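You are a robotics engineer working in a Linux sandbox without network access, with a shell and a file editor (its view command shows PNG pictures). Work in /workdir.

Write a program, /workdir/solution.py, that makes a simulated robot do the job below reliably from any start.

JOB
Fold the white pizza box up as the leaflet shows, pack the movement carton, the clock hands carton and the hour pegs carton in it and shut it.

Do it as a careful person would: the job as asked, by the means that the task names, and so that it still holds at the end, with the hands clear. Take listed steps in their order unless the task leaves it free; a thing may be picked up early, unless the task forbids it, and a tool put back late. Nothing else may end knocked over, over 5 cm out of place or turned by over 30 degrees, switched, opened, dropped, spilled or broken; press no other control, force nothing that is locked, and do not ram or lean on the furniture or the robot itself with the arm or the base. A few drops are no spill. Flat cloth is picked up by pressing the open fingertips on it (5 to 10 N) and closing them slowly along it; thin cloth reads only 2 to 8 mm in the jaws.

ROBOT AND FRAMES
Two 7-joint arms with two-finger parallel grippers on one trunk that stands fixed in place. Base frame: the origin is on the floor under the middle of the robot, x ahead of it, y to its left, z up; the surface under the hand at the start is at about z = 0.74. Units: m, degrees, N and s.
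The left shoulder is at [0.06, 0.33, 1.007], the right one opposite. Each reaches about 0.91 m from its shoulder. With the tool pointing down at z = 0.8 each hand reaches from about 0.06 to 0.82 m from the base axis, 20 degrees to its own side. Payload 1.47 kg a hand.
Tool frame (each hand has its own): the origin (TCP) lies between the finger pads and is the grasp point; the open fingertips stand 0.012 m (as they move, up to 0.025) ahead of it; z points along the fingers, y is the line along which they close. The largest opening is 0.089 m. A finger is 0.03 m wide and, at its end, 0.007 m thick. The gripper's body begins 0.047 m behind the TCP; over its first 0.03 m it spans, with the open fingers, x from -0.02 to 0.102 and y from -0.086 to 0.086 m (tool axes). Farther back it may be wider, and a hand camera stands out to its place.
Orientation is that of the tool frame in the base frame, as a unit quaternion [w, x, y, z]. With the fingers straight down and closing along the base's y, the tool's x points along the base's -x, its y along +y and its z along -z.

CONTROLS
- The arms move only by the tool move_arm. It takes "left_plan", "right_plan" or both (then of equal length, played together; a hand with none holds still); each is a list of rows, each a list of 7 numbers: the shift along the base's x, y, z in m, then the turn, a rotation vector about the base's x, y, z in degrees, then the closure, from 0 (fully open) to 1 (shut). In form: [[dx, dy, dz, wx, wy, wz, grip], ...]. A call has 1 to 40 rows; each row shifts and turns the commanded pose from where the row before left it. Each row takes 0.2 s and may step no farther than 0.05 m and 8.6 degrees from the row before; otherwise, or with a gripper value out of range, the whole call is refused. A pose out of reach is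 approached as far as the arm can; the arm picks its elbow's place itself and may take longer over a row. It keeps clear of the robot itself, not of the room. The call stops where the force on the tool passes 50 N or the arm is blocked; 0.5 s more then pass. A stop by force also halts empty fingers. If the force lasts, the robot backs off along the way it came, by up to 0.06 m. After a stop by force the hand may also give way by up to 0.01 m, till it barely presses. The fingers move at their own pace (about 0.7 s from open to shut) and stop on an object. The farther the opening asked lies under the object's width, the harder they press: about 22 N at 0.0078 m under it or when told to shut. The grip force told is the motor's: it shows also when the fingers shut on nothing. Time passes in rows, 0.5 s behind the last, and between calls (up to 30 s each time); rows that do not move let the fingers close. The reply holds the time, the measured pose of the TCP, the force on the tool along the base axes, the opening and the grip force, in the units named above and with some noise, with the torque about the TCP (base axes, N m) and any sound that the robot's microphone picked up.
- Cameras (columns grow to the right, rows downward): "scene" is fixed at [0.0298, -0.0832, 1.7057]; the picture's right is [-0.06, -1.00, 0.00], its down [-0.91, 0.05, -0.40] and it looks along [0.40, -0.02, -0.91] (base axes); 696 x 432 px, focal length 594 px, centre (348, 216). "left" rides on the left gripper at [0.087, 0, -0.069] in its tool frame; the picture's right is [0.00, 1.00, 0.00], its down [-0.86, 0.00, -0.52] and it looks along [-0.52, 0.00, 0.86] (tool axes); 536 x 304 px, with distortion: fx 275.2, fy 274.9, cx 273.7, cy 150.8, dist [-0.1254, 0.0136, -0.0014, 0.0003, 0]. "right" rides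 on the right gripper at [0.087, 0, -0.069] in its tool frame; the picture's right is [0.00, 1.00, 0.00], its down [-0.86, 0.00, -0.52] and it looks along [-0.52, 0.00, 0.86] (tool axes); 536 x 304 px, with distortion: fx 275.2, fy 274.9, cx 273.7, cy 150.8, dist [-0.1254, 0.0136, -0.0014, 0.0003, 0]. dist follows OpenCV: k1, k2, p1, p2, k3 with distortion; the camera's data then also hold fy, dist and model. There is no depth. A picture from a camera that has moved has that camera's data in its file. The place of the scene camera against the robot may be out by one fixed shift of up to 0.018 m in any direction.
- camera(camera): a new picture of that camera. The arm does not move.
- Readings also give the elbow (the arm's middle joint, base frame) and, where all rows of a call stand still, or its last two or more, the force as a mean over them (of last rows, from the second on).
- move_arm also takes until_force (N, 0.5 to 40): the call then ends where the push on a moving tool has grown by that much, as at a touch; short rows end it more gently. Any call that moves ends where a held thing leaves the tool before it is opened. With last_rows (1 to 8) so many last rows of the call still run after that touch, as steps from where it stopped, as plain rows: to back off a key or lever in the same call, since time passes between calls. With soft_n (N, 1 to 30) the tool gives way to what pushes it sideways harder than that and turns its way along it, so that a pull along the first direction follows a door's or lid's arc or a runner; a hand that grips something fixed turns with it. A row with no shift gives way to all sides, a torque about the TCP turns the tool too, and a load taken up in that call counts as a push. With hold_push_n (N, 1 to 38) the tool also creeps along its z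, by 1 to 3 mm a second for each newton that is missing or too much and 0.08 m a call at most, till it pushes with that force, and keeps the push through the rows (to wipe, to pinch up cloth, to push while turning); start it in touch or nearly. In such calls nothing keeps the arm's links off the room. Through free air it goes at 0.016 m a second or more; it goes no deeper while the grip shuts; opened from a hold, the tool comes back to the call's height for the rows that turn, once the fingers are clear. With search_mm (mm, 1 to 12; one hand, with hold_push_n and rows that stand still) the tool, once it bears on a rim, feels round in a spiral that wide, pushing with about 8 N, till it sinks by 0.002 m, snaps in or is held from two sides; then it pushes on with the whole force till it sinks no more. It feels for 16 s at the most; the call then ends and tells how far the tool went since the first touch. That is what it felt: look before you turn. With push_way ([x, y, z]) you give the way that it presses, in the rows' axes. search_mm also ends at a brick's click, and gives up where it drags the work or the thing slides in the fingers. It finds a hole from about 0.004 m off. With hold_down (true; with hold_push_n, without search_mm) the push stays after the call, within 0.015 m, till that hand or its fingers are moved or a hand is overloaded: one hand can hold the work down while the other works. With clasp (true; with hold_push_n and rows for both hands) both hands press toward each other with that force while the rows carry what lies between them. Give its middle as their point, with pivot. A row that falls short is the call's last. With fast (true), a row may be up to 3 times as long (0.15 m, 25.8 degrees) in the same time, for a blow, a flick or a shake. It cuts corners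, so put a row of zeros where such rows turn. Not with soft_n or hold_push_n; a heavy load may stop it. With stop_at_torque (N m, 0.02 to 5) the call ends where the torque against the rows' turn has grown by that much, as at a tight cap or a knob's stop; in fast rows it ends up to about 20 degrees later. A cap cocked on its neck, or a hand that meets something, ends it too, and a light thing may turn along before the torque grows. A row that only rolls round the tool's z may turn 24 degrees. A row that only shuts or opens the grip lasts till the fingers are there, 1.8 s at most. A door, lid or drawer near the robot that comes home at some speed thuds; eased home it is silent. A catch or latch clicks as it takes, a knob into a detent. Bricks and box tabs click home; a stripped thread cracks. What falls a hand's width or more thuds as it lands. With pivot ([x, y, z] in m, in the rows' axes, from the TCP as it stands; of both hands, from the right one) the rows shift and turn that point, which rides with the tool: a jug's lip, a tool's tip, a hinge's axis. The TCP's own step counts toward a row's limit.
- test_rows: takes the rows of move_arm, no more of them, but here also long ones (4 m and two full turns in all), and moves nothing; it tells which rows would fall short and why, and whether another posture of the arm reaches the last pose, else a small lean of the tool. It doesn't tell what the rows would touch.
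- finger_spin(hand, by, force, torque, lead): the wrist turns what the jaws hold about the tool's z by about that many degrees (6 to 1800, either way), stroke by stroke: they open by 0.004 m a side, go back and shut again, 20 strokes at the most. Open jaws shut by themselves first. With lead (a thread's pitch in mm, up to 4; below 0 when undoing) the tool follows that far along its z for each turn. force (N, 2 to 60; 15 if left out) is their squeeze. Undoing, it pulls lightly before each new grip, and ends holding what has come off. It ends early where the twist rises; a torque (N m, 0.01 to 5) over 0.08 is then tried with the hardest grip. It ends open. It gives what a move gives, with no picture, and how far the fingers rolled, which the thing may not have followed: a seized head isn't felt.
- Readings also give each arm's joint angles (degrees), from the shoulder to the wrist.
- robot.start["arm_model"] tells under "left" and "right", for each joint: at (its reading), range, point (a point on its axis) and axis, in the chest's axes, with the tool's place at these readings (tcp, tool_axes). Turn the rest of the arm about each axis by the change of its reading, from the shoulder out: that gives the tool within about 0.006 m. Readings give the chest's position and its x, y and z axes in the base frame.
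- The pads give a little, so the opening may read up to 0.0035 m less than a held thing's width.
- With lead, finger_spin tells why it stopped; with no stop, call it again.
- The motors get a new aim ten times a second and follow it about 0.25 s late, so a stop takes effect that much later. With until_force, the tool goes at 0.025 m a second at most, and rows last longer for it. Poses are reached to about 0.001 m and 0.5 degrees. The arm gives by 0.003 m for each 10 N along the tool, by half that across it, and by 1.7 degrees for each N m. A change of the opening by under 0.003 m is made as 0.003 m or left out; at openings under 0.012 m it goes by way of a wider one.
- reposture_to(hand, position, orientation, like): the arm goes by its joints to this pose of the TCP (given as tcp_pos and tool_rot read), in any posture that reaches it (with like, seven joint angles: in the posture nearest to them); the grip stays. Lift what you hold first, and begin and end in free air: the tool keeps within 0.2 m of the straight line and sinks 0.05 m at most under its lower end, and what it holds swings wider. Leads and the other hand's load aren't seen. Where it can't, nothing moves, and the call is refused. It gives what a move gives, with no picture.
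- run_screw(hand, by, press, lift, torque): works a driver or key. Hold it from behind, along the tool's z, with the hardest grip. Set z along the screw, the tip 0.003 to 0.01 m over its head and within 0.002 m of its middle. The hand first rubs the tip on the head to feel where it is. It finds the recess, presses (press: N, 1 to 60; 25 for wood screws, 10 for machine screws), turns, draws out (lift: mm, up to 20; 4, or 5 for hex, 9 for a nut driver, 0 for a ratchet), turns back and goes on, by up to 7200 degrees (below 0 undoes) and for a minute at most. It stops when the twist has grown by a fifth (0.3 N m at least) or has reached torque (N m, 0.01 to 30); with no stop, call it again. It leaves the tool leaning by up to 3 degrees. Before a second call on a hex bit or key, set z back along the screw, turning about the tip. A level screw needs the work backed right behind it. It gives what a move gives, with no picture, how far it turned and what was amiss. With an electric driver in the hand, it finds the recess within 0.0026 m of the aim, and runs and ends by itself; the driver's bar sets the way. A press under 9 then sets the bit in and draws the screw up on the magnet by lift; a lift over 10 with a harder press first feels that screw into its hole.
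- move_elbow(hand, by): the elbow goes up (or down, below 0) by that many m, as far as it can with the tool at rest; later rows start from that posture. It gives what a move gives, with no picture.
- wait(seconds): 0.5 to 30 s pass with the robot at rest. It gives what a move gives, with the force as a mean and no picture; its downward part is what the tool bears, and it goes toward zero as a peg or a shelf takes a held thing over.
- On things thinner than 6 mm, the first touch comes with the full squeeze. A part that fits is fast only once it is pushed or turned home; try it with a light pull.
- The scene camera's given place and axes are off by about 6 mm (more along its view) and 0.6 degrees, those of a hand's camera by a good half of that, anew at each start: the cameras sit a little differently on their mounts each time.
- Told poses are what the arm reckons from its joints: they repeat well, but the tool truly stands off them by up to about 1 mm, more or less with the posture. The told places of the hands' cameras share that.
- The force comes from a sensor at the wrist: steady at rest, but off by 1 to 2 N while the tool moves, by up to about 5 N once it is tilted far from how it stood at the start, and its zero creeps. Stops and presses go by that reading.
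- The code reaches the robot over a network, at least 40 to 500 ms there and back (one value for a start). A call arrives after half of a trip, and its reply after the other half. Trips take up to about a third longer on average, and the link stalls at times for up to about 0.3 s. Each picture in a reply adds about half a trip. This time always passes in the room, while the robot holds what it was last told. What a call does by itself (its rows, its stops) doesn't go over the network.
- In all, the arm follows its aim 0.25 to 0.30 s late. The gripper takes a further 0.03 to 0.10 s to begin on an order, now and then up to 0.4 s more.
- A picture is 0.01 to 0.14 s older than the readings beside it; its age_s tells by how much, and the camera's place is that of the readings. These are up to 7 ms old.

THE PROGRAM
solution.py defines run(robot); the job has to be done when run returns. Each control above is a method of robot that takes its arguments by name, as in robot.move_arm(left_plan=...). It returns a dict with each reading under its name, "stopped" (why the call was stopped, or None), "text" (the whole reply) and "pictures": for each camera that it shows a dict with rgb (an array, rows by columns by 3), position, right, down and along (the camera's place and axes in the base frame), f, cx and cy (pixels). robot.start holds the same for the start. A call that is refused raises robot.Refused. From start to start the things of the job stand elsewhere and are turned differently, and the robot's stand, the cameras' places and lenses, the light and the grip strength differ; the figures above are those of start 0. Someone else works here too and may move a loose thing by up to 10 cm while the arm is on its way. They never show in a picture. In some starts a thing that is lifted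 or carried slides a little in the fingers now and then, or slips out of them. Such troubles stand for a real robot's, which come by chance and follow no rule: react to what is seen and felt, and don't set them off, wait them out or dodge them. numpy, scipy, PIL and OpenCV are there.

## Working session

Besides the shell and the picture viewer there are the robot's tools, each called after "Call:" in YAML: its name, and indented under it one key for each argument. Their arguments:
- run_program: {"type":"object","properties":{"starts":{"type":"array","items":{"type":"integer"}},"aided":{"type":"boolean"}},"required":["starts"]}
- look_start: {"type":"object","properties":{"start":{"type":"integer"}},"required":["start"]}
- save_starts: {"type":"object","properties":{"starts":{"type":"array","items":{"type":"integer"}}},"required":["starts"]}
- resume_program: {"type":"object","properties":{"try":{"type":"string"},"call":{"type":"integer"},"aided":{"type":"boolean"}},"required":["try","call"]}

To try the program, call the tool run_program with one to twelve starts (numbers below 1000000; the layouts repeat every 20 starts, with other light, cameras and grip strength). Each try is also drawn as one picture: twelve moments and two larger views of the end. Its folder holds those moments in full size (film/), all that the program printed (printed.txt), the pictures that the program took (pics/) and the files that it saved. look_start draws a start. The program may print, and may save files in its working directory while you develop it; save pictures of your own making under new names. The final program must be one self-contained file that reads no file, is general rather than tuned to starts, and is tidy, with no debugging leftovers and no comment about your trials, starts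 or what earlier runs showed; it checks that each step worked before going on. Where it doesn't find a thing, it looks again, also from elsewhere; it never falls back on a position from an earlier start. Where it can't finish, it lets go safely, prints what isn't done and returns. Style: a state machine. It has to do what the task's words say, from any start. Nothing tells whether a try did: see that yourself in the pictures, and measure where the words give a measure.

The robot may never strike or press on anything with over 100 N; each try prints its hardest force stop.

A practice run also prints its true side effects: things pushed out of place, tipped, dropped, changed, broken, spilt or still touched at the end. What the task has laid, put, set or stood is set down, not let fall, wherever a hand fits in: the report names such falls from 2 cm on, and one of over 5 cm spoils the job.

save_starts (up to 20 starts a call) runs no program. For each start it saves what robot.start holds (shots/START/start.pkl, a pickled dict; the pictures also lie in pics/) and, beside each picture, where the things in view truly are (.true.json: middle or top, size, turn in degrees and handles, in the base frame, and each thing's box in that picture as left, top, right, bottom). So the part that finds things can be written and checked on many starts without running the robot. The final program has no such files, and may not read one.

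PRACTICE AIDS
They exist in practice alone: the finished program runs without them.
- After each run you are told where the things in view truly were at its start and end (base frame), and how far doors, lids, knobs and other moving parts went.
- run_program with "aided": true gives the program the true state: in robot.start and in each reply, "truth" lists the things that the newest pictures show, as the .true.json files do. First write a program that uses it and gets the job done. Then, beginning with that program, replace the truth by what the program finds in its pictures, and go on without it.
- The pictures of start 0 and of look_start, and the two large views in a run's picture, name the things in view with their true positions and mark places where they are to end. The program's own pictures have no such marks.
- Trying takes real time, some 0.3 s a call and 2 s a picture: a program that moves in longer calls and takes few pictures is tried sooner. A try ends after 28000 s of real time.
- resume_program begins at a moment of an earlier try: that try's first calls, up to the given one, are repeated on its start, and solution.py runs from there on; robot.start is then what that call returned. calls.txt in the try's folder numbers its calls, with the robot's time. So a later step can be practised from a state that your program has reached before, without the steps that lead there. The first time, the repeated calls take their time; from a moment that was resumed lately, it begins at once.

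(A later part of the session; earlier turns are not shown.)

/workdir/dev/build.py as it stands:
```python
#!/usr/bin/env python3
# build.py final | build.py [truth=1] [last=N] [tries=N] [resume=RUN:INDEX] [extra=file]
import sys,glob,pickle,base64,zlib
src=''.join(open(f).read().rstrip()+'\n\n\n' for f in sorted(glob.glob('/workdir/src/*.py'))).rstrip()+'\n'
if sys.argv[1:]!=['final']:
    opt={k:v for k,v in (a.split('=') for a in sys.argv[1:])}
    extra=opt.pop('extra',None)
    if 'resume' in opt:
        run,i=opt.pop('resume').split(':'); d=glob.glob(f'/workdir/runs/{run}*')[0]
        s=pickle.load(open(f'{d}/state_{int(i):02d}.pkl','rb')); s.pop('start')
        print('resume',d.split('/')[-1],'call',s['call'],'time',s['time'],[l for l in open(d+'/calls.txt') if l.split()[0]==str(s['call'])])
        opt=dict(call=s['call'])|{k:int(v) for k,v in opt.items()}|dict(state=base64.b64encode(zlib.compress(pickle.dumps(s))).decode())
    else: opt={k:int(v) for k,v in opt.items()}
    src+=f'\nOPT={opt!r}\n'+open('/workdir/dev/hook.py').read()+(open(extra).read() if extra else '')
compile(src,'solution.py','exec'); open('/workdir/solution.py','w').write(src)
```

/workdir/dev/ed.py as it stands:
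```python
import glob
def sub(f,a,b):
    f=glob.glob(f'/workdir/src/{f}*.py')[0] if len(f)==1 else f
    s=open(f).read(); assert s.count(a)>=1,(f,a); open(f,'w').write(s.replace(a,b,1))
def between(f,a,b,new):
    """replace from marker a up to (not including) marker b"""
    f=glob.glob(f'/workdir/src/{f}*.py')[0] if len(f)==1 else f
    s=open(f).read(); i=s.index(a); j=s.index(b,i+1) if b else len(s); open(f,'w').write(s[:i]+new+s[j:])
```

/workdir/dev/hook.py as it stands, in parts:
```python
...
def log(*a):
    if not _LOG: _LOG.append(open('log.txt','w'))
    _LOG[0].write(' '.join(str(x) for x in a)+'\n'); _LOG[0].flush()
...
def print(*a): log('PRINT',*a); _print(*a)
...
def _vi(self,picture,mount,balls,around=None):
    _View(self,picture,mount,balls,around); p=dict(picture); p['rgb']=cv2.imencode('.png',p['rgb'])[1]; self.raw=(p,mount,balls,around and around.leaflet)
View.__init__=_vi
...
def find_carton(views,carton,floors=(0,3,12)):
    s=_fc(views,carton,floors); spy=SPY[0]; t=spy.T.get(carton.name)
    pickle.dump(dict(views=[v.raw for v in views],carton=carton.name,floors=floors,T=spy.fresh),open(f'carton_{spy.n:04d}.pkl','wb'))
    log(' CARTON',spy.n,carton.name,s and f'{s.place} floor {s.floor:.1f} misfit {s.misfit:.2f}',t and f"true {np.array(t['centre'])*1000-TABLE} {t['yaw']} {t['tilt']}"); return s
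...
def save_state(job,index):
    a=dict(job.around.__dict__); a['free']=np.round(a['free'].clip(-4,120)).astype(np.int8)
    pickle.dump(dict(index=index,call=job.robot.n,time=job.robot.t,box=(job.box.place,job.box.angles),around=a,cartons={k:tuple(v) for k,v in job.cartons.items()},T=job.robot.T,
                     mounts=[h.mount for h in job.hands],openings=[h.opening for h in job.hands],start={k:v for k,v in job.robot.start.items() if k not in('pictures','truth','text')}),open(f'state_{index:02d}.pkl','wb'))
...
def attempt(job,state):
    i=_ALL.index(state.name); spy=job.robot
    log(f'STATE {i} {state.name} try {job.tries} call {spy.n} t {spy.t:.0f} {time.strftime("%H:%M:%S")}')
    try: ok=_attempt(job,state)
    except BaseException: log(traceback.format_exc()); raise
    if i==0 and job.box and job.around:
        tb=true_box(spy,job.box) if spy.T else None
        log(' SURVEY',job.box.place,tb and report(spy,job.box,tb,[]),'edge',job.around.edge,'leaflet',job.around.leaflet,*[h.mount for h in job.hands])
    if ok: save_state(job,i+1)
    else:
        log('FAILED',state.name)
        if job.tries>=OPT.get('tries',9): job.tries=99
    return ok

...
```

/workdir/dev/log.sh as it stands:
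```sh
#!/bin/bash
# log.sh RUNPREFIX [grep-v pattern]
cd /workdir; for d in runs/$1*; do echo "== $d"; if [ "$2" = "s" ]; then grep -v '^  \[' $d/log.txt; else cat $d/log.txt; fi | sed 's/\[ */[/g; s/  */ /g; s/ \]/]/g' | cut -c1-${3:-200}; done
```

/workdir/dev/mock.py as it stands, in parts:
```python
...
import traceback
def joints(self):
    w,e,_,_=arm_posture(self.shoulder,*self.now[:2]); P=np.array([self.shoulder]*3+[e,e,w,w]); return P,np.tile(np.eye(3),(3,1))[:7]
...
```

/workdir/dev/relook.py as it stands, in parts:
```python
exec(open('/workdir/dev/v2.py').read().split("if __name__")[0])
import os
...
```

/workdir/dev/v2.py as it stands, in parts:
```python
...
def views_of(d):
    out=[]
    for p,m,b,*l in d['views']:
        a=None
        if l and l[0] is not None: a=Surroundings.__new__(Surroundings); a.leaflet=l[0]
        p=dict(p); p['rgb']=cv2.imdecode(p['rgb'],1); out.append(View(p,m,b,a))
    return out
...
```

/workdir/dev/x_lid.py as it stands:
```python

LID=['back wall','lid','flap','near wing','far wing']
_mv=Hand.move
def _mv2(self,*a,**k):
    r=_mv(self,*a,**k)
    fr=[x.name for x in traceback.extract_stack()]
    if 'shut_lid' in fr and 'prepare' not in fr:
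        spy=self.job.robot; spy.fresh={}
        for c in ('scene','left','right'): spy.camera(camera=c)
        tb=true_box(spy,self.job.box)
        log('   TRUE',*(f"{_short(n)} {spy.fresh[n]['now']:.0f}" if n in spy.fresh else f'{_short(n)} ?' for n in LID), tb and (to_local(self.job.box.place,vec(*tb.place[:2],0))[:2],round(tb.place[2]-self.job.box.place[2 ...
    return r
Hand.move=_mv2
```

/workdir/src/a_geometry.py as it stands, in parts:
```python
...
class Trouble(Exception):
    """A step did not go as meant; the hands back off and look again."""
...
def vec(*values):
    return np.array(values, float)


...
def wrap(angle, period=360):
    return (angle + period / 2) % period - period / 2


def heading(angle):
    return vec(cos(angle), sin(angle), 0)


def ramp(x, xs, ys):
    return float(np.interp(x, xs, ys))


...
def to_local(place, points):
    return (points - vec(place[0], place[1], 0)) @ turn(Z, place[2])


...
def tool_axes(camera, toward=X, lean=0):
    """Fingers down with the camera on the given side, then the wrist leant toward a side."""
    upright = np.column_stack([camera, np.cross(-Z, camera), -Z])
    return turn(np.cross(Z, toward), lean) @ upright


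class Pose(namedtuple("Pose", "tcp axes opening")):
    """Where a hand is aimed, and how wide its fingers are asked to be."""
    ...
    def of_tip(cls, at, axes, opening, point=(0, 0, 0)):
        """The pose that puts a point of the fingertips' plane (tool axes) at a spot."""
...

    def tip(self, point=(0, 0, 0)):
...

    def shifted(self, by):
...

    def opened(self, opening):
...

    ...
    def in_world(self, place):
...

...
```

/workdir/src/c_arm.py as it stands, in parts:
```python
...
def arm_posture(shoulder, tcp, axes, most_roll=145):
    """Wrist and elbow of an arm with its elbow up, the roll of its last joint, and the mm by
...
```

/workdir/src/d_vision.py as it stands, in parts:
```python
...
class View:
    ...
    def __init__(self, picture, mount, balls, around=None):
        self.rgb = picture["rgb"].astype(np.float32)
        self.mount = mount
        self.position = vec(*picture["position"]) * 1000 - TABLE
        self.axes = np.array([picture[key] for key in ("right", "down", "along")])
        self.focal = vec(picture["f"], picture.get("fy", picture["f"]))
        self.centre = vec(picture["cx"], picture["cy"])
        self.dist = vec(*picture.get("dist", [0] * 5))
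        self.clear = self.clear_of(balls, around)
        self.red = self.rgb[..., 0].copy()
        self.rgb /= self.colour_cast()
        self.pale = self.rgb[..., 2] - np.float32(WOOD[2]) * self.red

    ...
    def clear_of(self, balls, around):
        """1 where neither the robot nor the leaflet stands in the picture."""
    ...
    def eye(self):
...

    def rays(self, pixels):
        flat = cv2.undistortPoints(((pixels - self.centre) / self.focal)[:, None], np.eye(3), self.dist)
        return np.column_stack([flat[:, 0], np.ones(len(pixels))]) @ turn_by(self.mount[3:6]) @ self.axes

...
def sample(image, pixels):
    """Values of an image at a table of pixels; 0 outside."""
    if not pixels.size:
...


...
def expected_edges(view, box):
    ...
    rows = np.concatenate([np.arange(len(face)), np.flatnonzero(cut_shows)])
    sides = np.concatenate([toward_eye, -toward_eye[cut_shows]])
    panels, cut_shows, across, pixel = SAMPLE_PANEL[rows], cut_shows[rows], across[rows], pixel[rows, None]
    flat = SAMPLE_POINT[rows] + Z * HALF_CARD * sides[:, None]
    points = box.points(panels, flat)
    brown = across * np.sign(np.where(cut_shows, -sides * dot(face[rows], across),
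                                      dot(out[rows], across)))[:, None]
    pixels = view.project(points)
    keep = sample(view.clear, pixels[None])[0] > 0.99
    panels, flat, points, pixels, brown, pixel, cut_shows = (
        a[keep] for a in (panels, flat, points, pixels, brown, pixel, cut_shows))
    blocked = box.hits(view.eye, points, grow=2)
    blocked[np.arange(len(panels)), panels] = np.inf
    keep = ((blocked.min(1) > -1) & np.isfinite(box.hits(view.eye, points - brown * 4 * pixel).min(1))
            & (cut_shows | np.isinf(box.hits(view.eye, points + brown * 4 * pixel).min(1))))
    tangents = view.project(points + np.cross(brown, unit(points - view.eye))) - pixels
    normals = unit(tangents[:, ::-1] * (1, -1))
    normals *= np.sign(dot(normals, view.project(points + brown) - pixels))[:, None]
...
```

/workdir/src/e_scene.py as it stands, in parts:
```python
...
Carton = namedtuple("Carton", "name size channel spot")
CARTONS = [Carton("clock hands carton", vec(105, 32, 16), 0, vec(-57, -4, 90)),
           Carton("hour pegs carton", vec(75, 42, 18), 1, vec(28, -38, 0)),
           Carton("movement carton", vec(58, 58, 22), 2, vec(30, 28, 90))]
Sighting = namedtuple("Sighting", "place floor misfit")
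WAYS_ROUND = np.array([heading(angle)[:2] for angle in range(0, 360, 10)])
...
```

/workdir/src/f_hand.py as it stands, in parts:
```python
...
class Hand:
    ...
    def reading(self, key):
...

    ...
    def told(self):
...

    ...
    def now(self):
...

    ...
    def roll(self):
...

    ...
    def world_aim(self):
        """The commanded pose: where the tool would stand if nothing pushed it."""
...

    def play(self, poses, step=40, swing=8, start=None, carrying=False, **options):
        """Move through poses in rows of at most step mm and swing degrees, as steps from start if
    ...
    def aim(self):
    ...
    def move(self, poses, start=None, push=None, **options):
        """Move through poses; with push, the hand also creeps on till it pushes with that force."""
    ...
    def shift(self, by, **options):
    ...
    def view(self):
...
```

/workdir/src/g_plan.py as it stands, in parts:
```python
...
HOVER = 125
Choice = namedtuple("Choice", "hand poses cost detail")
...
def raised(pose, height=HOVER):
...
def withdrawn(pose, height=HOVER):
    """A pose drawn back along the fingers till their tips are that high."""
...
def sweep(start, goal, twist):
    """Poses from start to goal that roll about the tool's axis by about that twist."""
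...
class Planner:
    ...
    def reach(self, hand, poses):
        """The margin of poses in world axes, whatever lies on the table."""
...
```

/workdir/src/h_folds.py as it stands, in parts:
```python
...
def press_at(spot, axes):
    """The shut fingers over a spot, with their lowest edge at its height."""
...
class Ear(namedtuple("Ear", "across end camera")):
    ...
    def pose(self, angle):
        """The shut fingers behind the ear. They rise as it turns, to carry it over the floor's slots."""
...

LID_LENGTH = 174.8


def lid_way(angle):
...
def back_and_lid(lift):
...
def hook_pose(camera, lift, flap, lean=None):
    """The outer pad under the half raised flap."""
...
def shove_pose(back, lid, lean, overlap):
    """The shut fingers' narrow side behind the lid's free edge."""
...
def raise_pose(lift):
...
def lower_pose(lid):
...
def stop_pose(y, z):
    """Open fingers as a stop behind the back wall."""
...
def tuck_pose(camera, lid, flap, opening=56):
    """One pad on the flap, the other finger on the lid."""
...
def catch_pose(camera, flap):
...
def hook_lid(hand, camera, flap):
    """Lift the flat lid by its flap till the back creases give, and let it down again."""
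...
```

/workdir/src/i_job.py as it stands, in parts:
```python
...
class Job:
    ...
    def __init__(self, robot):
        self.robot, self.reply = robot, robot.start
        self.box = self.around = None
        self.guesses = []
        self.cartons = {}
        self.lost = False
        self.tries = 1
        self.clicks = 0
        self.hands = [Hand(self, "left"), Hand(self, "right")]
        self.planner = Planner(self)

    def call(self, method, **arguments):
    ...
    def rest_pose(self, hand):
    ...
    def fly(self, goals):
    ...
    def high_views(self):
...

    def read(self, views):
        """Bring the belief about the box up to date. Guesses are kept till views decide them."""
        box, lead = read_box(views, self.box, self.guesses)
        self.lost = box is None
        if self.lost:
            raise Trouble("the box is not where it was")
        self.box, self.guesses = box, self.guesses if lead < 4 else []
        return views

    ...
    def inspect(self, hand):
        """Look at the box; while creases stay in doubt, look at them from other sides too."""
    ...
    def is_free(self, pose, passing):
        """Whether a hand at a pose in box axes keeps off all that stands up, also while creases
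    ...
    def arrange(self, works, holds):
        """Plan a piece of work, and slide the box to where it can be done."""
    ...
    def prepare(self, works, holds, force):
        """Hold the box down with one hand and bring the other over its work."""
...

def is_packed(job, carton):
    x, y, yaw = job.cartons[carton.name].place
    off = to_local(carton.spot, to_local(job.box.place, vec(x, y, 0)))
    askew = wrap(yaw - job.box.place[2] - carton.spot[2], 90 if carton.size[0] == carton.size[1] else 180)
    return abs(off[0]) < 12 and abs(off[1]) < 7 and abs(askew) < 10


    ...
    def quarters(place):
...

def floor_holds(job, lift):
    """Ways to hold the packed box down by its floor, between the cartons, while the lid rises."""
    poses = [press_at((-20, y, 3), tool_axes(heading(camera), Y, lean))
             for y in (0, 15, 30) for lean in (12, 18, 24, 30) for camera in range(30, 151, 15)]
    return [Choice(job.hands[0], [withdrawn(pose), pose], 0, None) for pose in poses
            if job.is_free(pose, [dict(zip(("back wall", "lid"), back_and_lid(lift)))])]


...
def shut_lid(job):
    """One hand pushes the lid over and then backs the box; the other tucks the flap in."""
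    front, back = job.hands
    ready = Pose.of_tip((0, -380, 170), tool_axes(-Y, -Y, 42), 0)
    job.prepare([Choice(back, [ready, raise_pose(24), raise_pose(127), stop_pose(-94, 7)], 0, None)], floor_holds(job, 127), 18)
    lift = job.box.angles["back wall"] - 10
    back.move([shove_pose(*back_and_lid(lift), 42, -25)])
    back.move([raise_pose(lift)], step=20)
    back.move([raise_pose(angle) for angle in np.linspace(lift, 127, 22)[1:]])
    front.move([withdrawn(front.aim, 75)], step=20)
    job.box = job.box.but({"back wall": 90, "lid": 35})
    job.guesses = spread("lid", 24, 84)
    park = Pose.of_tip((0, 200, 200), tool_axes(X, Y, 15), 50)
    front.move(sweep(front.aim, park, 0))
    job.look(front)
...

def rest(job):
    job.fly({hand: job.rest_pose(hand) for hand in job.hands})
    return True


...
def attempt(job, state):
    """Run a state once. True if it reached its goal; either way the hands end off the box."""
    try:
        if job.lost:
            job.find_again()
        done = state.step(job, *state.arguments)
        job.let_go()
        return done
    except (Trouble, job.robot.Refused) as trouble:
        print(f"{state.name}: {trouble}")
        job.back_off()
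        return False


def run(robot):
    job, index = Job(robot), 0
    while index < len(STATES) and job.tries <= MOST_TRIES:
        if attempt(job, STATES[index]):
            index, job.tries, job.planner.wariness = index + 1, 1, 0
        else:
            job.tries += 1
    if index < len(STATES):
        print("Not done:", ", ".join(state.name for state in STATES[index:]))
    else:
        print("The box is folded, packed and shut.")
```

Call:
resume_program:
  try: "074_start7"
  call: 365
  aided: true

```text
start 7: the program ran to its end; ended at 848 s after 22 calls; force stops 0; side effects: none; picture: runs/077_start7/film.png
truly, at the start (base frame, m): white pizza box middle [0.448, -0.137, 0.741], turned -171.0 degrees; movement carton middle [0.524, 0.165, 0.763], turned 72.0 degrees; white pizza box inside top [0.448, -0.139, 0.743], turned -171.0 degrees; clock hands carton middle [0.444, 0.192, 0.76], turned 72.0 degrees; hour pegs carton middle [0.372, 0.215, 0.761], turned 72.0 degrees; order goods board middle [0.448, 0.19, 0.746], turned 72.0 degrees; white pizza box right side middle [0.328, -0.155, 0.741], turned to 0.0 degrees (shut 90.0, open 0.0); white pizza box back wall middle [0.466, -0.252, 0.741], turned to -0.0 degrees (shut 90.0, open 0.0); white pizza box front wall middle [0.431, -0.022, 0.741], turned to -0.0 degrees (shut 90.0, open 0.0); white pizza box left side middle [0.568, -0.119, 0.741], turned to 0.0 degrees (shut 90.0, open 0.0); white pizza box wall top middle [0.426, 0.005, 0.741], turned to -0.0 degrees (shut 90.0, open 0.0); white pizza box right back ear middle [0.346, -0.27, 0.741], turned to 0.0 degrees (shut 90.0, open 0.0); white pizza box inner wall middle [0.422, 0.033, 0.741], turned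 to -0.0 degrees (shut 90.0, open 0.0); white pizza box right front ear middle [0.311, -0.039, 0.741], turned to -0.0 degrees (shut 90.0, open 0.0); white pizza box left back ear middle [0.585, -0.233, 0.741], turned to 0.0 degrees (shut 90.0, open 0.0); white pizza box left front ear middle [0.55, -0.003, 0.741], turned to -0.0 degrees (shut 90.0, open 0.0)
truly, at the end (base frame, m): white pizza box middle [0.45, -0.139, 0.741], turned -172.0 degrees; movement carton middle [0.474, -0.105, 0.754], turned -82.0 degrees; white pizza box inside top [0.45, -0.14, 0.743], turned -172.0 degrees; clock hands carton middle [0.395, -0.149, 0.751], turned 98.0 degrees; hour pegs carton middle [0.483, -0.174, 0.752], turned 9.0 degrees; white pizza box wall top middle [0.438, -0.051, 0.79], turned to 92.0 degrees (shut 90.0, open 0.0); white pizza box front wall middle [0.437, -0.048, 0.766], turned to 89.4 degrees (shut 90.0, open 0.0); white pizza box inner wall middle [0.438, -0.055, 0.766], turned to 87.1 degrees (shut 90.0, open 0.0); white pizza box lid flap middle [0.492, -0.432, 0.854], turned to 56.5 degrees (shut 90.0, open 0.0); white pizza box right side middle [0.354, -0.152, 0.766], turned to 89.5 degrees (shut 90.0, open 0.0); white pizza box left side middle [0.546, -0.125, 0.766], turned to 89.8 degrees (shut 90.0, open 0.0); white pizza box lid middle [0.48, -0.351, 0.799], turned to -1.7 degrees (shut 90.0, open 0.0); white pizza box right back ear middle [0.394, -0.237, 0.766], turned to 87.6 degrees (shut 90.0, open 0.0); white pizza box left lid wing middle [0.571, -0.333, 0.818], turned to 89.8 degrees (shut 90.0, open 0.0); white pizza box right lid wing middle [0.389, -0.359, 0.817], turned to 92.1 degrees (shut 90.0, open 0.0); white pizza box left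 back ear middle [0.531, -0.217, 0.766], turned to 88.8 degrees (shut 90.0, open 0.0)
truly, parts that move: white pizza box right side turns from 90 (shut) to 0 (open) degrees: 0 at the start, 0 to 89.5 on the way, 89.5 at the end; white pizza box back wall turns from 90 (shut) to 0 (open) degrees: -0 at the start, -0 to 82.2 on the way, 26.1 at the end; white pizza box front wall turns from 90 (shut) to 0 (open) degrees: -0 at the start, -0 to 89.4 on the way, 89.4 at the end; white pizza box left side turns from 90 (shut) to 0 (open) degrees: 0 at the start, 0 to 89.8 on the way, 89.8 at the end; white pizza box wall top turns from 90 (shut) to 0 (open) degrees: -0 at the start, -0 to 92 on the way, 92 at the end; white pizza box right back ear turns from 90 (shut) to 0 (open) degrees: 0 at the start, 0 to 89 on the way, 87.6 at the end; white pizza box inner wall turns from 90 (shut) to 0 (open) degrees: -0 at the start, -0 to 87.1 on the way, 87.1 at the end; white pizza box right front ear turns from 90 (shut) to 0 (open) degrees: -0 at the start, -0 to 89.6 on the way, 89.6 at the end
shut the lid: the box is not where it was
Not done: shut the lid, take the hands away
```

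```bash
cd /workdir; dev/log.sh 077 x 150
```

```text
== runs/077_start7
STATE 14 crease the back wall try 1 call 365 t 0 04:10:15
 PLAN margin 24 box [449.8 -137.5 8.1] work right cam0 lean5@-90 [0. -15. 232.] hold left cam73 lean30@90 [-20. 15. 11.] 0.0s
 LOOK 369 seen 0.88 moved [-0.7 -0.3 0.] err -1.0 0.5 0.06 
 [370] 812 come_down_on l[-19.7 45.4 65.] F[-0.6 0.3 0.3] w0
 [371] 815 lower_to l[-20.3 19.5 18.2] F[-0.2 0.5 0.3] w0
 [372] 816 touch_down l[-19.5 16.3 10.3] F[-0.2 0.2 0.9] w0 STOP touch
 [373] 818 hold l[-19.6 16.6 9.7] F[0.6 -0.4 17.6] w0
 LOOK 374 seen 0.93 moved [0.5 0.1 0.1] err -0.5 0.6 0.13 
 [375] 820 hook_lid r[0.4 -317.8 105.5] F[0.4 0.4 0.7] w60
 [376] 824 lower_to r[0.3 -318.7 35.2] F[0. 0.3 0.4] w60
 [377] 826 hook_lid r[0. -301.3 36.8] F[-0.1 -1.3 0.2] w60
 [378] 831 hook_lid r[0.2 -13. 232.5] F[-0.2 -0.6 1.6] w60
 [379] 834 hook_lid l[-20.1 16.6 9.7] F[0.5 -0.3 17.6] w0
 [380] 837 hook_lid r[0.3 -237.2 159.7] F[-0.1 0.2 0.5] w60
 [381] 838 hook_lid r[0. -236.6 219.7] F[0.1 -0.1 0.4] w60
 [382] 840 hook_lid r[-0.5 -367. 219.6] F[0.1 0.2 0.4] w60
 LOOK 383 seen 0.95 lead 65 moved [-0.1 0.3 -0.1] err -0.6 1.0 0.09 bw 27/26 lid -2/-2
 [384] 843 lift_off l[-21.4 81.5 123.7] F[-0.2 0.2 0.6] w0
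STATE 15 shut the lid try 1 call 384 t 843 04:11:18
 PLAN margin 24 box [449.4 -137.4 8.1] work right cam-90 lean12@-90 [0. -109. 4.] hold left cam73 lean30@90 [-20. 15. 11.] 0.0s
 LOOK 387 FAILED
PRINT shut the lid: the box is not where it was
FAILED shut the lid
PRINT Not done: shut the lid, take the hands away
```

```bash
cd /workdir; python3 dev/v2.py 077:387:true 077:383; python3 - <<'E'
import cv2
im=cv2.imread('/workdir/v/a.png'); cv2.imwrite('/workdir/v/a.png',cv2.resize(im,None,fx=0.75,fy=0.75,interpolation=cv2.INTER_AREA))
E
```

```text
(no output)
```

View /workdir/v/a.png

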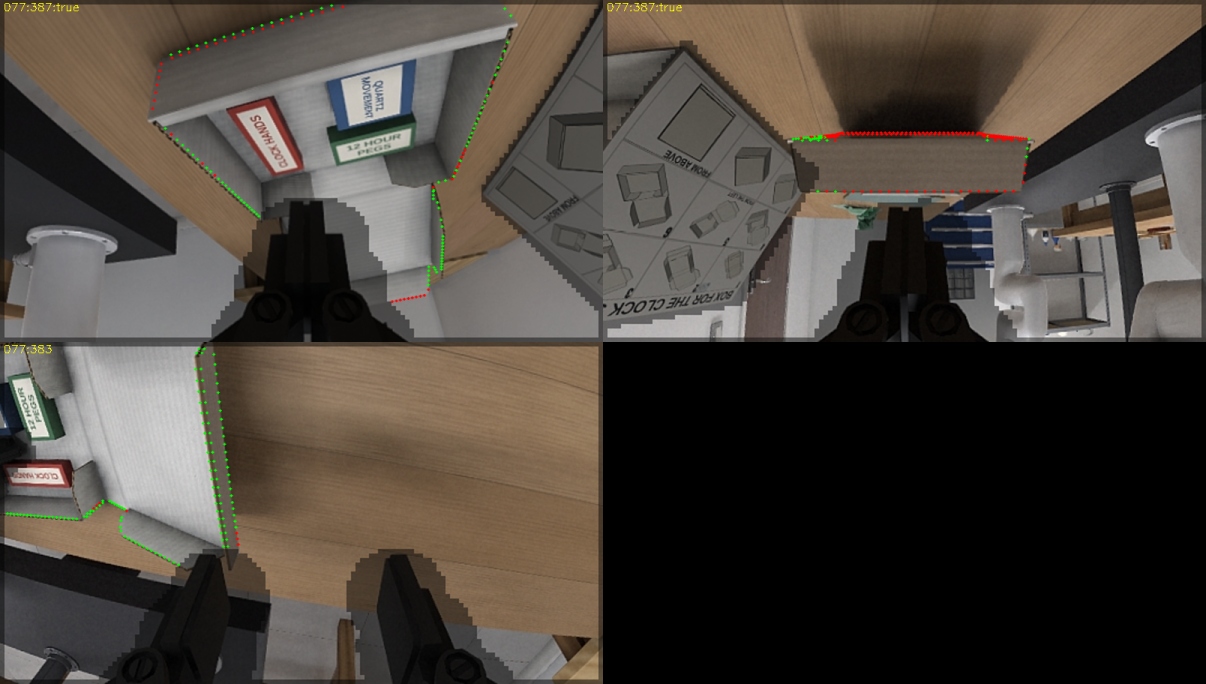

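```bash
cd /workdir/dev; python3 - <<'E'
from ed import *
sub('d','''        self.clear = self.clear_of(balls, around)
''','''        self.clear = self.clear_of(balls, around)
        self.table_edge = around.edge if around else 0
''')
sub('d','''    def rays(self, pixels):''','''    def has_table_behind(self, points):
        sight = points - self.eye
        x, y, _ = (self.eye + sight * self.eye[2] / np.maximum(-sight[:, 2:], 1e-3)).T
        return (x > self.table_edge) & (x < 1000) & (abs(y) < 700)

    def rays(self, pixels):''')
sub('d','''    keep = sample(view.clear, pixels[None])[0] > 0.99
''','''    keep = (sample(view.clear, pixels[None])[0] > 0.99) & (cut_shows | view.has_table_behind(points))
''')
sub('i','''    job.prepare([Choice(back, [ready, raise_pose(24)''','''    job.prepare([Choice(back, [Pose.of_tip((0, -340, 220), tool_axes(-Y), 0), ready, raise_pose(24)''')
sub('i','''    back.move([shove_pose(*back_and_lid(lift), 42, -25)])''','''    back.move([ready, shove_pose(*back_and_lid(lift), 42, -25)])''')
sub('/workdir/dev/v2.py','a.leaflet=l[0]','a.leaflet=l[0]; a.edge=l[1] if len(l)>1 else 200')
sub('/workdir/dev/hook.py','around and around.leaflet)','around and around.leaflet,around and around.edge)')
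E
cd ..; python3 dev/build.py resume=074_start7:14 extra=dev/x_lid.py tries=1
```

```text
resume 074_start7 call 365 time 797.4 ['365 797.6 s camera\n']
```

Call:
resume_program:
  try: "074_start7"
  call: 365
  aided: true

```text
start 7: the program ran to its end; ended at 936 s after 105 calls; force stops 0; side effects: none; picture: runs/078_start7/film.png
truly, at the start (base frame, m): white pizza box middle [0.448, -0.137, 0.741], turned -171.0 degrees; movement carton middle [0.524, 0.165, 0.763], turned 72.0 degrees; white pizza box inside top [0.448, -0.139, 0.743], turned -171.0 degrees; clock hands carton middle [0.444, 0.192, 0.76], turned 72.0 degrees; hour pegs carton middle [0.372, 0.215, 0.761], turned 72.0 degrees; order goods board middle [0.448, 0.19, 0.746], turned 72.0 degrees; white pizza box right side middle [0.328, -0.155, 0.741], turned to 0.0 degrees (shut 90.0, open 0.0); white pizza box back wall middle [0.466, -0.252, 0.741], turned to -0.0 degrees (shut 90.0, open 0.0); white pizza box front wall middle [0.431, -0.022, 0.741], turned to -0.0 degrees (shut 90.0, open 0.0); white pizza box left side middle [0.568, -0.119, 0.741], turned to 0.0 degrees (shut 90.0, open 0.0); white pizza box wall top middle [0.426, 0.005, 0.741], turned to -0.0 degrees (shut 90.0, open 0.0); white pizza box right back ear middle [0.346, -0.27, 0.741], turned to 0.0 degrees (shut 90.0, open 0.0); white pizza box inner wall middle [0.422, 0.033, 0.741], turned to -0.0 degrees (shut 90.0, open 0.0); white pizza box right front ear middle [0.311, -0.039, 0.741], turned to -0.0 degrees (shut 90.0, open 0.0); white pizza box left back ear middle [0.585, -0.233, 0.741], turned to 0.0 degrees (shut 90.0, open 0.0); white pizza box left front ear middle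 [0.55, -0.003, 0.741], turned to -0.0 degrees (shut 90.0, open 0.0)
truly, at the end (base frame, m): white pizza box middle [0.447, -0.129, 0.741], turned -172.0 degrees; green cloth middle [0.532, 0.479, 0.757], its own corners [[0.491, 0.594, 0.741], [0.52, 0.503, 0.74], [0.648, 0.383, 0.741], [0.467, 0.443, 0.741]], 25% lying open; white pizza box back wall middle [0.46, -0.221, 0.766], turned to 87.4 degrees (shut 90.0, open 0.0); order goods board middle [0.448, 0.19, 0.746], turned 72.0 degrees; white pizza box right lid wing middle [0.356, -0.146, 0.772], turned to 90.8 degrees (shut 90.0, open 0.0); white pizza box left back ear middle [0.528, -0.207, 0.766], turned to 89.4 degrees (shut 90.0, open 0.0); white pizza box right side middle [0.351, -0.143, 0.766], turned to 89.5 degrees (shut 90.0, open 0.0); white pizza box lid middle [0.448, -0.136, 0.791], turned to 92.5 degrees (shut 90.0, open 0.0)
truly, parts that move: white pizza box right side turns from 90 (shut) to 0 (open) degrees: 0 at the start, 0 to 89.5 on the way, 89.5 at the end; white pizza box back wall turns from 90 (shut) to 0 (open) degrees: -0 at the start, -0 to 90.5 on the way, 87.4 at the end; white pizza box front wall turns from 90 (shut) to 0 (open) degrees: -0 at the start, -0 to 89.4 on the way, 89.4 at the end; white pizza box left side turns from 90 (shut) to 0 (open) degrees: 0 at the start, 0 to 89.8 on the way, 89.7 at the end; white pizza box wall top turns from 90 (shut) to 0 (open) degrees: -0 at the start, -0 to 92 on the way, 92 at the end; white pizza box right back ear turns from 90 (shut) to 0 (open) degrees: 0 at the start, 0 to 90 on the way, 90 at the end; white pizza box inner wall turns from 90 (shut) to 0 (open) degrees: -0 at the start, -0 to 87.1 on the way, 87.1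 at the end; white pizza box right front ear turns from 90 (shut) to 0 (open) degrees: -0 at the start, -0 to 89.6 on the way, 89.6 at the end
The box is folded, packed and shut.
```

```bash
cd /workdir; dev/log.sh 078 x 150 | sed -n '/STATE 15/,$p'
```

```text
STATE 15 shut the lid try 1 call 384 t 843 04:14:03
 PLAN margin 24 box [449.7 -137. 8.1] work right cam-90 lean12@-90 [0. -109. 4.] hold left cam73 lean30@90 [-20. 15. 11.] 0.0s
 LOOK 387 seen 0.91 moved [-0.5 0.9 -0.1] err -0.8 2.2 -0.13 
 [388] 849 come_down_on l[-20.4 45.7 65.1] F[-0.3 0.6 0.5] w0
 [389] 852 lower_to l[-20. 18.7 17.5] F[-0.3 0.5 0.4] w0
 [390] 854 touch_down l[-19.8 16.8 10.3] F[0. 0. 1.3] w0 STOP touch
 [391] 855 hold l[-19.8 16.7 9.7] F[-0.2 0.1 16.9] w0
 LOOK 392 seen 0.95 moved [0.4 -0.3 0.] err -0.7 2.5 -0.04 
 [393] 859 shut_lid r[-0.6 -326.8 95.4] F[0.1 -0.1 0.9] w0
 TRUE bw 34 lid -0 flap 56 nw 92 fwi 90 (array([0.4, -2.6]), np.float64(0.0))
 [397] 861 shut_lid r[0.4 -297.9 63.9] F[0. 0.1 0.9] w0
 TRUE bw 34 lid -0 flap 56 nw 92 fwi 90 (array([0.5, -2.5]), np.float64(-0.0))
 [401] 868 shut_lid r[-0.2 -15.4 163.5] F[0.6 -0.3 1.3] w0
 TRUE bw 90 lid 37 flap 56 nw 92 fwi 90 (array([0.5, -2.6]), np.float64(-0.1))
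 [405] 871 shut_lid l[-24.6 66.5 74.8] F[-0.1 0.4 -0.1] w0
 TRUE bw 90 lid 35 flap 56 nw 92 fwi 90 (array([-1.6, 4.]), np.float64(-0.2))
 [409] 875 shut_lid l[1.3 200.3 200.3] F[-0.1 0. -0.3] w50
 TRUE bw 90 lid 34 flap 56 nw 92 fwi 90 (array([-1.6, 5.2]), np.float64(-0.3))
 LOOK 413 seen 0.93 lead 49 moved [-2.7 7.1 0.2] err -0.4 2.2 0.43 lid 35/34
 [414] 881 shut_lid r[0.1 -14.8 79.8] F[0.1 0.4 2.5] w0
 TRUE bw 90 lid 72 flap 56 nw 92 fwi 90 (array([0.1, -1.8]), np.float64(-0.3))
 LOOK 418 seen 0.95 lead 34 moved [-0.2 0.9 -0.] err -0.6 2.7 0.29 lid 71/72
 [419] 885 shut_lid l[0.7 66.3 135.1] F[-0.6 0.1 0.1] w50
 TRUE bw 90 lid 72 flap 56 nw 92 fwi 90 (array([0.2, -2.7]), np.float64(-0.3))
 [423] 889 shut_lid l[-1.3 63.7 107.8] F[-0.4 0.2 0.2] w50
 TRUE bw 90 lid 72 flap 56 nw 92 fwi 90 (array([0.3, -2.8]), np.float64(-0.3))
 [427] 892 shut_lid r[-0.2 -35.5 100.3] F[0.1 0.2 0.5] w0
 TRUE bw 89 lid 69 flap 56 nw 92 fwi 90 (array([0.2, -2.8]), np.float64(-0.3))
 [431] 896 shut_lid r[0.6 -132.3 5.3] F[-0.2 0.1 0.7] w80
 TRUE bw 88 lid 69 flap 58 nw 92 fwi 90 (array([0.2, -2.8]), np.float64(-0.3))
 [435] 899 shut_lid r[0.1 -109.2 4.3] F[0.4 -1.5 1.1] w80
 TRUE bw 88 lid 69 flap 60 nw 92 fwi 90 (array([0.4, -1.4]), np.float64(-0.3))
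 [439] 904 shut_lid l[1.5 47. 65.] F[-0.3 4.4 2.2] w57
 TRUE bw 86 lid 83 flap 96 nw 91 fwi 90 (array([0.6, -2.8]), np.float64(-0.0))
 [443] 907 shut_lid l[0.3 61.8 67.4] F[-0.2 0.1 0.2] w56
 TRUE bw 86 lid 83 flap 91 nw 91 fwi 90 (array([-0.4, -0.7]), np.float64(0.2))
 [447] 911 shut_lid l[0.2 62.5 127.3] F[-0.4 0.3 -0.1] w56
 TRUE bw 86 lid 83 flap 91 nw 91 fwi 90 (array([-0.4, -0.7]), np.float64(0.2))
 [451] 913 shut_lid l[-0.1 54.3 87.8] F[-0.4 -0.2 0.2] w0
 TRUE bw 86 lid 83 flap 91 nw 91 fwi 90 (array([-0.4, -0.7]), np.float64(0.2))
 [455] 918 shut_lid l[0.4 60.4 51.8] F[-0.1 -0.4 0.7] w0
 TRUE bw 87 lid 92 flap 87 nw 91 fwi 90 (array([-0.4, -0.7]), np.float64(0.2))
 [459] 922 shut_lid l[0.4 60.4 51.9] F[-0.2 -0.1 0.2] w0 r[-0.1 -109.1 4.1] F[-0.2 0.2 0.6] w80
 [460] 924 shut_lid l[-0. 60.3 171.5] F[-0.2 -0.4 -0.2] w0
 TRUE bw 87 lid 92 flap 87 nw 91 fwi 90 (array([-0.4, -0.7]), np.float64(0.2))
 [464] 927 shut_lid r[-0.6 -149.1 63.9] F[0.3 0.5 0.2] w80
 TRUE bw 87 lid 92 flap 87 nw 91 fwi 90 (array([-0.4, -0.7]), np.float64(0.2))
 LOOK 468 seen 0.72 lead 5 moved [-0. 0.1 0.2] err 0.3 0.8 -0.03 lid 89/92
STATE 16 take the hands away try 1 call 468 t 927 04:16:39
PRINT The box is folded, packed and shut.
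```

View /workdir/runs/078_start7/film.png

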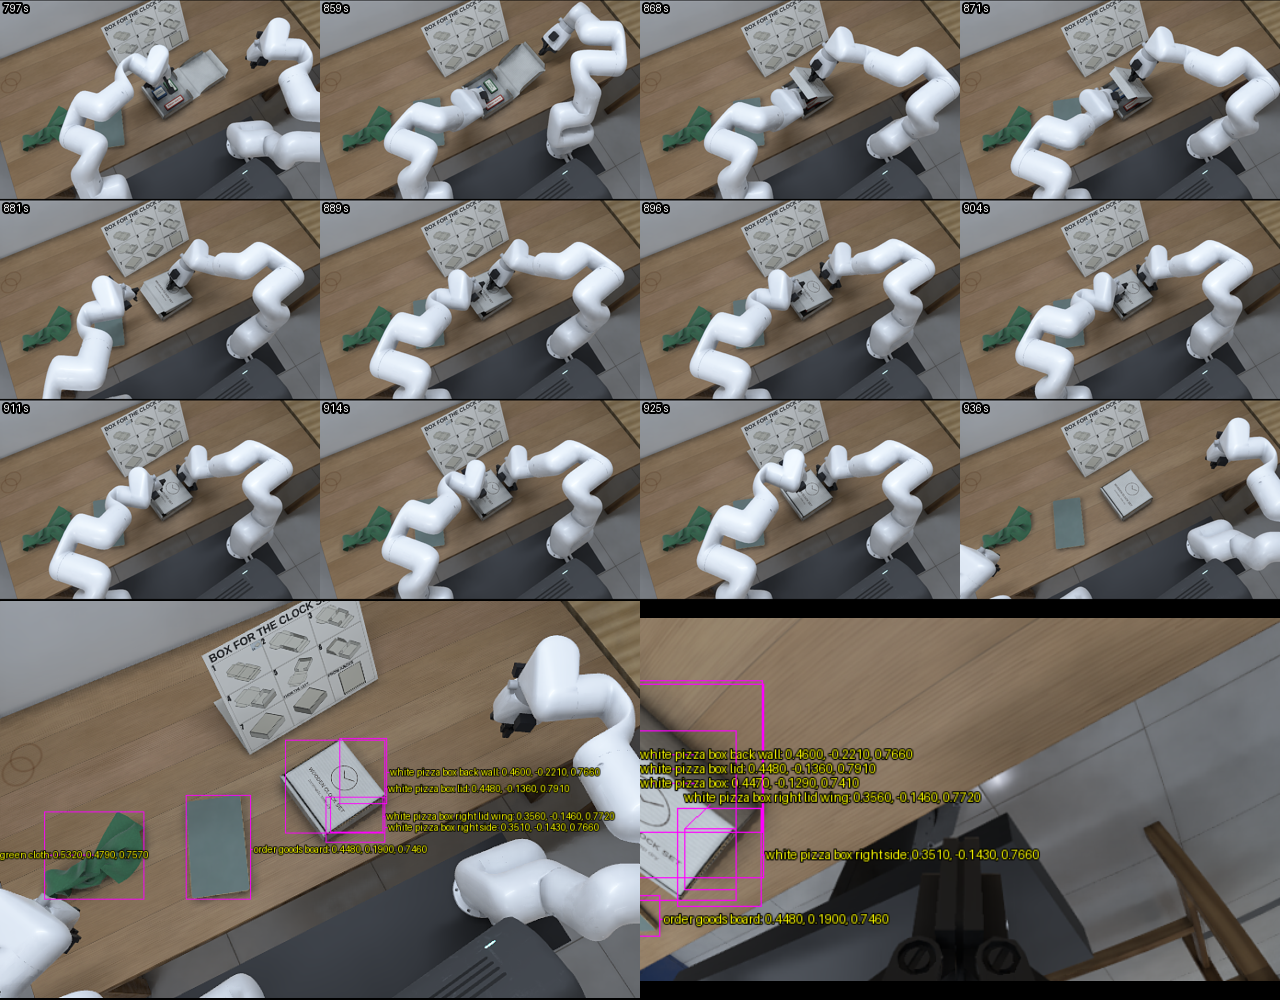

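```bash
cd /workdir/dev; python3 - <<'E'
from ed import *
import re
between('e','CARTONS = [','Sighting =','''CARTONS = [Carton("movement carton", vec(58, 58, 22), 2, vec(30, 33, 90)),
           Carton("clock hands carton", vec(105, 32, 16), 0, vec(-57, -4, 90)),
           Carton("hour pegs carton", vec(75, 42, 18), 1, vec(30, -40, 0))]
''')
f='/workdir/src/i_job.py'
s=open(f).read()
s=re.sub(r'job\.guesses = (.*)\n',r'job.expect(\1)\n',s); open(f,'w').write(s)
sub('i','''        self.guesses = []
        self.cartons''','''        self.guesses = self.possible = []
        self.cartons''')
sub('i','''    def read(self, views):''','''    def expect(self, guesses):
        """Name the ways in which creases may stand after the work that now begins."""
        self.guesses = self.possible = guesses

    def read(self, views):''')
sub('i','''        print(f"{state.name}: {trouble}")
''','''        print(f"{state.name}: {trouble}")
        job.guesses = job.possible
''')
sub('i','''            index, job.tries, job.planner.wariness = index + 1, 1, 0
''','''            index, job.tries, job.planner.wariness = index + 1, 1, 0
            job.expect([])
''')
between('i','def is_packed','def floor_holds','''def quarters(carton, place):
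    """The places that a carton fills alike, turned by quarter turns."""
    return [place + vec(0, 0, angle) for angle in range(0, 360, 90 if carton.size[0] == carton.size[1] else 180)]


def is_packed(job, carton):
    place, floor, _ = job.cartons[carton.name]
    off = to_local(carton.spot, to_local(job.box.place, vec(*place[:2], 0)))
    askew = min(abs(wrap(spot[2] + job.box.place[2] - place[2])) for spot in quarters(carton, carton.spot))
    return abs(off[0]) < 9 and abs(off[1]) < 6 and askew < 8


def grip_pose(carton, place, height, spare):
    return Pose.of_tip((*place[:2], height), tool_axes(heading(place[2])), carton.size[1] + spare)


def sight(job, carton, views, floors):
    """Note where the views show a carton, and give that place."""
    job.cartons.pop(carton.name, None)
    sighting = find_carton(views, carton, floors)
    if sighting is None:
        raise Trouble(f"the {carton.name} is not in view")
    job.cartons[carton.name] = sighting
    return sighting.place


def take_carton(job, hand, carton, place):
    """Feel for what the carton lies on, look once more and grip it. Gives the pose of that grip."""
    def seen(floors):
        places = quarters(carton, sight(job, carton, [hand.view()], floors))
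        return min(places, key=lambda other: abs(wrap(other[2] - place[2])))

    job.fly({hand: grip_pose(carton, place, HOVER, 16)})
    place = seen((0, 12))
    hand.play([grip_pose(carton, place, height, 16) for height in (HOVER, 60)])
    if not hand.play([grip_pose(carton, place, -4, 16)], step=4, until_force=3) or hand.now.tip()[2] > 17:
        raise Trouble(f"the fingers did not get down beside the {carton.name}")
    floor = hand.now.tip()[2]
    again = seen((floor,))
    if np.linalg.norm((again - place)[:2]) > 12 or abs(wrap(again[2] - place[2])) > 12:
        raise Trouble(f"the {carton.name} has moved")
    grip = grip_pose(carton, again, floor + 2.5, -3)
    hand.play([grip.opened(carton.size[1] + 16)] + [grip] * 4)
    if not hand.grips(carton.size[1]):
        raise Trouble(f"the fingers missed the {carton.name}")
    del job.cartons[carton.name]
    return grip


def carry(hand, goal):
    """Take what the hand holds just over the box's walls, and down to a pose in world axes till
    it rests on something. True if that was at about the pose's height."""
    start, over = (pose.shifted(Z * (68 - pose.tip()[2])) for pose in (hand.world_aim(), goal))
    hand.play([start, *sweep(start, over, hand.roll() - arm_posture(hand.shoulder, *over[:2])[2])], carrying=True)
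    if not hand.play([goal.shifted(15 * Z)], step=8, until_force=3, carrying=True) or hand.reading("force")[2] < 1:
        hand.play([goal.shifted(-7 * Z)], step=3, until_force=2, carrying=True)
    return hand.now.tip()[2] < goal.tip()[2] + 11


def pack(job, carton):
    """Take a carton from where it lies and set it down at its spot in the box."""
    if carton.name not in job.cartons:
        sight(job, carton, job.read(job.high_views()), (0, 12))
    if is_packed(job, carton):
        return True
    picks = [Choice(hand, [grip_pose(carton, place, height, 16) for height in (HOVER, 12)], 0, place)
             for hand in job.hands for place in quarters(carton, job.cartons[carton.name].place)]
    hand, _, _, place = max(picks, key=lambda pick: job.planner.reach(pick.hand, pick.poses))
    plan = job.arrange([Choice(hand, [grip_pose(carton, spot, height, 12) for height in (HOVER, 5)], 0, spot)
                        for spot in quarters(carton, carton.spot)], [])
    job.fly({other: job.rest_pose(other) for other in job.hands if other is not hand})
    job.fly({hand: plan.work.poses[0].in_world(job.box.place)})
    job.look(hand)
    grip = take_carton(job, hand, carton, place)
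    placed = carry(hand, grip_pose(carton, plan.work.detail, 5.5, -3).in_world(job.box.place))
    if not placed:
        carry(hand, grip)
    hand.move([hand.aim.opened(carton.size[1] + 12)] * 3)
    hand.move([raised(hand.aim)])
    sight(job, carton, job.look(hand) if placed else [hand.view()], (3,) if placed else (0, 12))
    return is_packed(job, carton)


''')
sub('f','''    def joints(self):''','''    def grips(self, width):
        return abs(self.told.opening - width) < 5 and self.reading("grasp_force") > 4

    def joints(self):''')
between('i','def floor_holds','def rest(job)','''def floor_holds(job, lift, later=()):
    """Ways for the left hand to hold the packed box down by its floor, between the cartons, while
    the lid rises. later lists the poses that it has to reach afterwards."""
    poses = [press_at((-20, y, 3), tool_axes(heading(camera), Y, lean))
             for y in (0, 15, 30) for lean in (12, 18, 24, 30) for camera in range(30, 151, 15)]
    return [Choice(job.hands[0], [withdrawn(pose), pose, *later], 0, None) for pose in poses
            if job.is_free(pose, [dict(zip(("back wall", "lid"), back_and_lid(lift)))])]


def lid_guesses(job):
    """How the lid may stand: sprung back, held over the box, or with its flap tucked in."""
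    flap = min(job.box.angles["flap"], 66)
    return [{"lid": lid, "back wall": back, "flap": bent} for back, lid, bent in (
        [(back, lid, flap) for back in range(0, 61, 5) for lid in range(0, back + 1, 10)]
        + [(90, lid, flap) for lid in range(24, 77, 4)] + [(87, lid, 89) for lid in (78, 83, 88, 93)])]


def lid_lift(job):
    return job.box.angles["back wall"] + job.box.angles["lid"]


def crease_back_wall(job):
    flap = job.box.angles["flap"]
    works = job.works((X, -X), lambda camera: [hook_pose(camera, lift, flap) for lift in (0, 35, 70, 100)])
    hand, camera = job.prepare(works, floor_holds(job, 100), 18)
    if lid_lift(job) < 15:
        job.expect(lid_guesses(job))
        hook_lid(hand, camera, flap)
        job.inspect(hand)
    return lid_lift(job) > 15


def tuck_lid_in(job):
    """One hand pushes the lid over and then backs the box; the other tucks the flap in."""
    def look(low, high):
        job.guesses = job.possible
        job.look(front)
        if not low < lid_lift(job) < high:
            raise Trouble("the lid did not follow the hand")

    front, back = job.hands
    behind, ready = (Pose.of_tip((0, y, z), tool_axes(-Y, -Y, lean), 0) for y, z, lean in ((-340, 220, 0), (-380, 170, 42)))
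    job.prepare([Choice(back, [behind, ready, raise_pose(24), raise_pose(127), stop_pose(-94, 7)], 0, None)],
                floor_holds(job, 127, [FRONT_VIEW, tuck_pose(X, 75, 120)]), 18)
    job.expect(lid_guesses(job))
    lift = lid_lift(job) - ramp(lid_lift(job), (30, 90), (8, 16))
    back.move([ready, shove_pose(*back_and_lid(lift), ramp(lift, (40, 90), (42, 30)), -25)])
    back.move([raise_pose(lift)], step=20)
    back.move([raise_pose(angle) for angle in np.linspace(lift, 127, 22)[1:]])
    front.move([withdrawn(front.aim, 75)], step=20)
    front.move(sweep(front.aim, FRONT_VIEW, 0))
    look(110, 140)
    back.move([lower_pose(lid) for lid in np.linspace(37, 66, 12)[1:]], step=10)
    look(150, 170)
    flap = job.box.angles["flap"]
    front.move([catch_pose(X, flap).shifted(25 * Z)])
    front.move([catch_pose(X, flap + 5)], step=6)
    back.shift(vec(0, -20, 20), step=10)
    back.move([stop_pose(-135, 80), stop_pose(-118, 8)])
    back.move([stop_pose(-94, 7)], step=5)
    stations = np.array([(68, flap + 3), (70.5, 78), (73, 100), (75, 120), (80, 118)])
    front.move([tuck_pose(X, *between) for a, b in zip(stations, stations[1:]) for between in np.linspace(a, b, 5)[1:]])
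    front.shift(vec(0, 16, 3), step=4)
    front.shift(60 * Z, step=10)
    front.move([FRONT_VIEW])
    look(165, 190)
    back.shift(vec(0, -30, 20), step=10)
    back.move([raised(back.aim)])


def shut_lid(job):
    """Tuck the lid's flap in, press the lid home and see that it stays."""
    front = job.hands[0]
    if lid_lift(job) < 165:
        tuck_lid_in(job)
    job.expect(lid_guesses(job))
    job.fly({front: Pose.of_tip((0, 58, 150), tool_axes(X), 0).in_world(job.box.place)})
    front.move([Pose.of_tip((0, 58, 90), tool_axes(X), 0)])
    front.move([Pose.of_tip((0, 60, 51.5), tool_axes(X), 0)], step=4, until_force=12)
    job.call("wait", seconds=3)
    front.shift(100 * Z, step=20)
    views = [front.view()]
    front.move([FRONT_VIEW])
    job.read(views + [front.view()])
    return lid_lift(job) > 176


''')
sub('h','''LID_LENGTH = 174.8
''','''LID_LENGTH = 174.8
FRONT_VIEW = Pose.of_tip((0, 190, 180), tool_axes(X, Y, 20), 50)
''')
sub('/workdir/dev/hook.py','''    if ok: save_state(job,i+1)''','''    if ok: save_state(job,i+1); log(' DONE',spy.n)''')
E
grep -n "job.guesses\|job.expect" ../src/i_job.py; sed -n 30,70p mock.py | cut -c1-330
```

```text
212:        job.expect(guesses)
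218:        job.expect(guesses)
246:        job.expect([guess | {side: job.box.angles[side] - sag} for guess in spread(name, -30, 120) for sag in (0, 6)])
282:        job.expect(strip_guesses())
286:        job.expect(strip_guesses())
292:    job.expect(strip_guesses())
407:        job.expect(lid_guesses(job))
416:        job.guesses = job.possible
425:    job.expect(lid_guesses(job))
456:    job.expect(lid_guesses(job))
503:        job.guesses = job.possible
513:            job.expect([])
            if 'slipped' not in str(t): raise
            r=None
        hand.job.box=hand.job.box.but(after(hand.job)); return r
    globals()[name]=g
cur=lambda job:list(job.guesses[0])[0]
Hand.force=property(lambda self: vec(0,0,0))
_gu=get_under
def get_under(*a):
    try: _gu(*a)
    except Trouble as t:
        if 'slipped' not in str(t): raise
for n,a in (('lift_flap',lambda j:{cur(j):55}),('overbend',lambda j:{cur(j):93}),('turn_ear_in',lambda j:{cur(j):90}),('crease_strip',lambda j:strip_angles(50,12,10)),('curl_strip',lambda j:strip_angles(51,57,33)),('roll_strip',lambda j:strip_angles(89,70,104)),('hook_lid',lambda j:{'back wall':34})): wrapstep(n,a)
read_box=lambda v,b,g:(b,9)
def find_carton(views,c,floors=()):
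    if floors==(3,): return Sighting(vec(*to_world(JOB.box.place,c.spot*(1,1,0))[:2],c.spot[2]+JOB.box.place[2]),3,0)
    return JOB.cartons.get(c.name) or Sighting(vec(480,160,100),12,0)
Job.high_views_=Job.high_views
_routes=Planner.route
for n in [int(a) for a in sys.argv[1:]]:
    WARN=set(); JOB=job=layout(n); job.robot=Mock(job.robot.start); job.tries=1; t=time.time()
    job.high_views()
    for camera in (90,-90): job.fly({hand: job.view_pose(hand, to_world(job.box.place, vec(0, y, 150)), camera * hand.side) for hand, y in zip(job.hands, (120, -240))})
    res=[attempt(job,s) for s in STATES[1:]]
    print(n,''.join('.' if r else 'F' for r in res),job.robot.calls,'calls',round(job.robot.rows/5),'s',WARN or '',f'{time.time()-t:.0f}s',flush=True)
```

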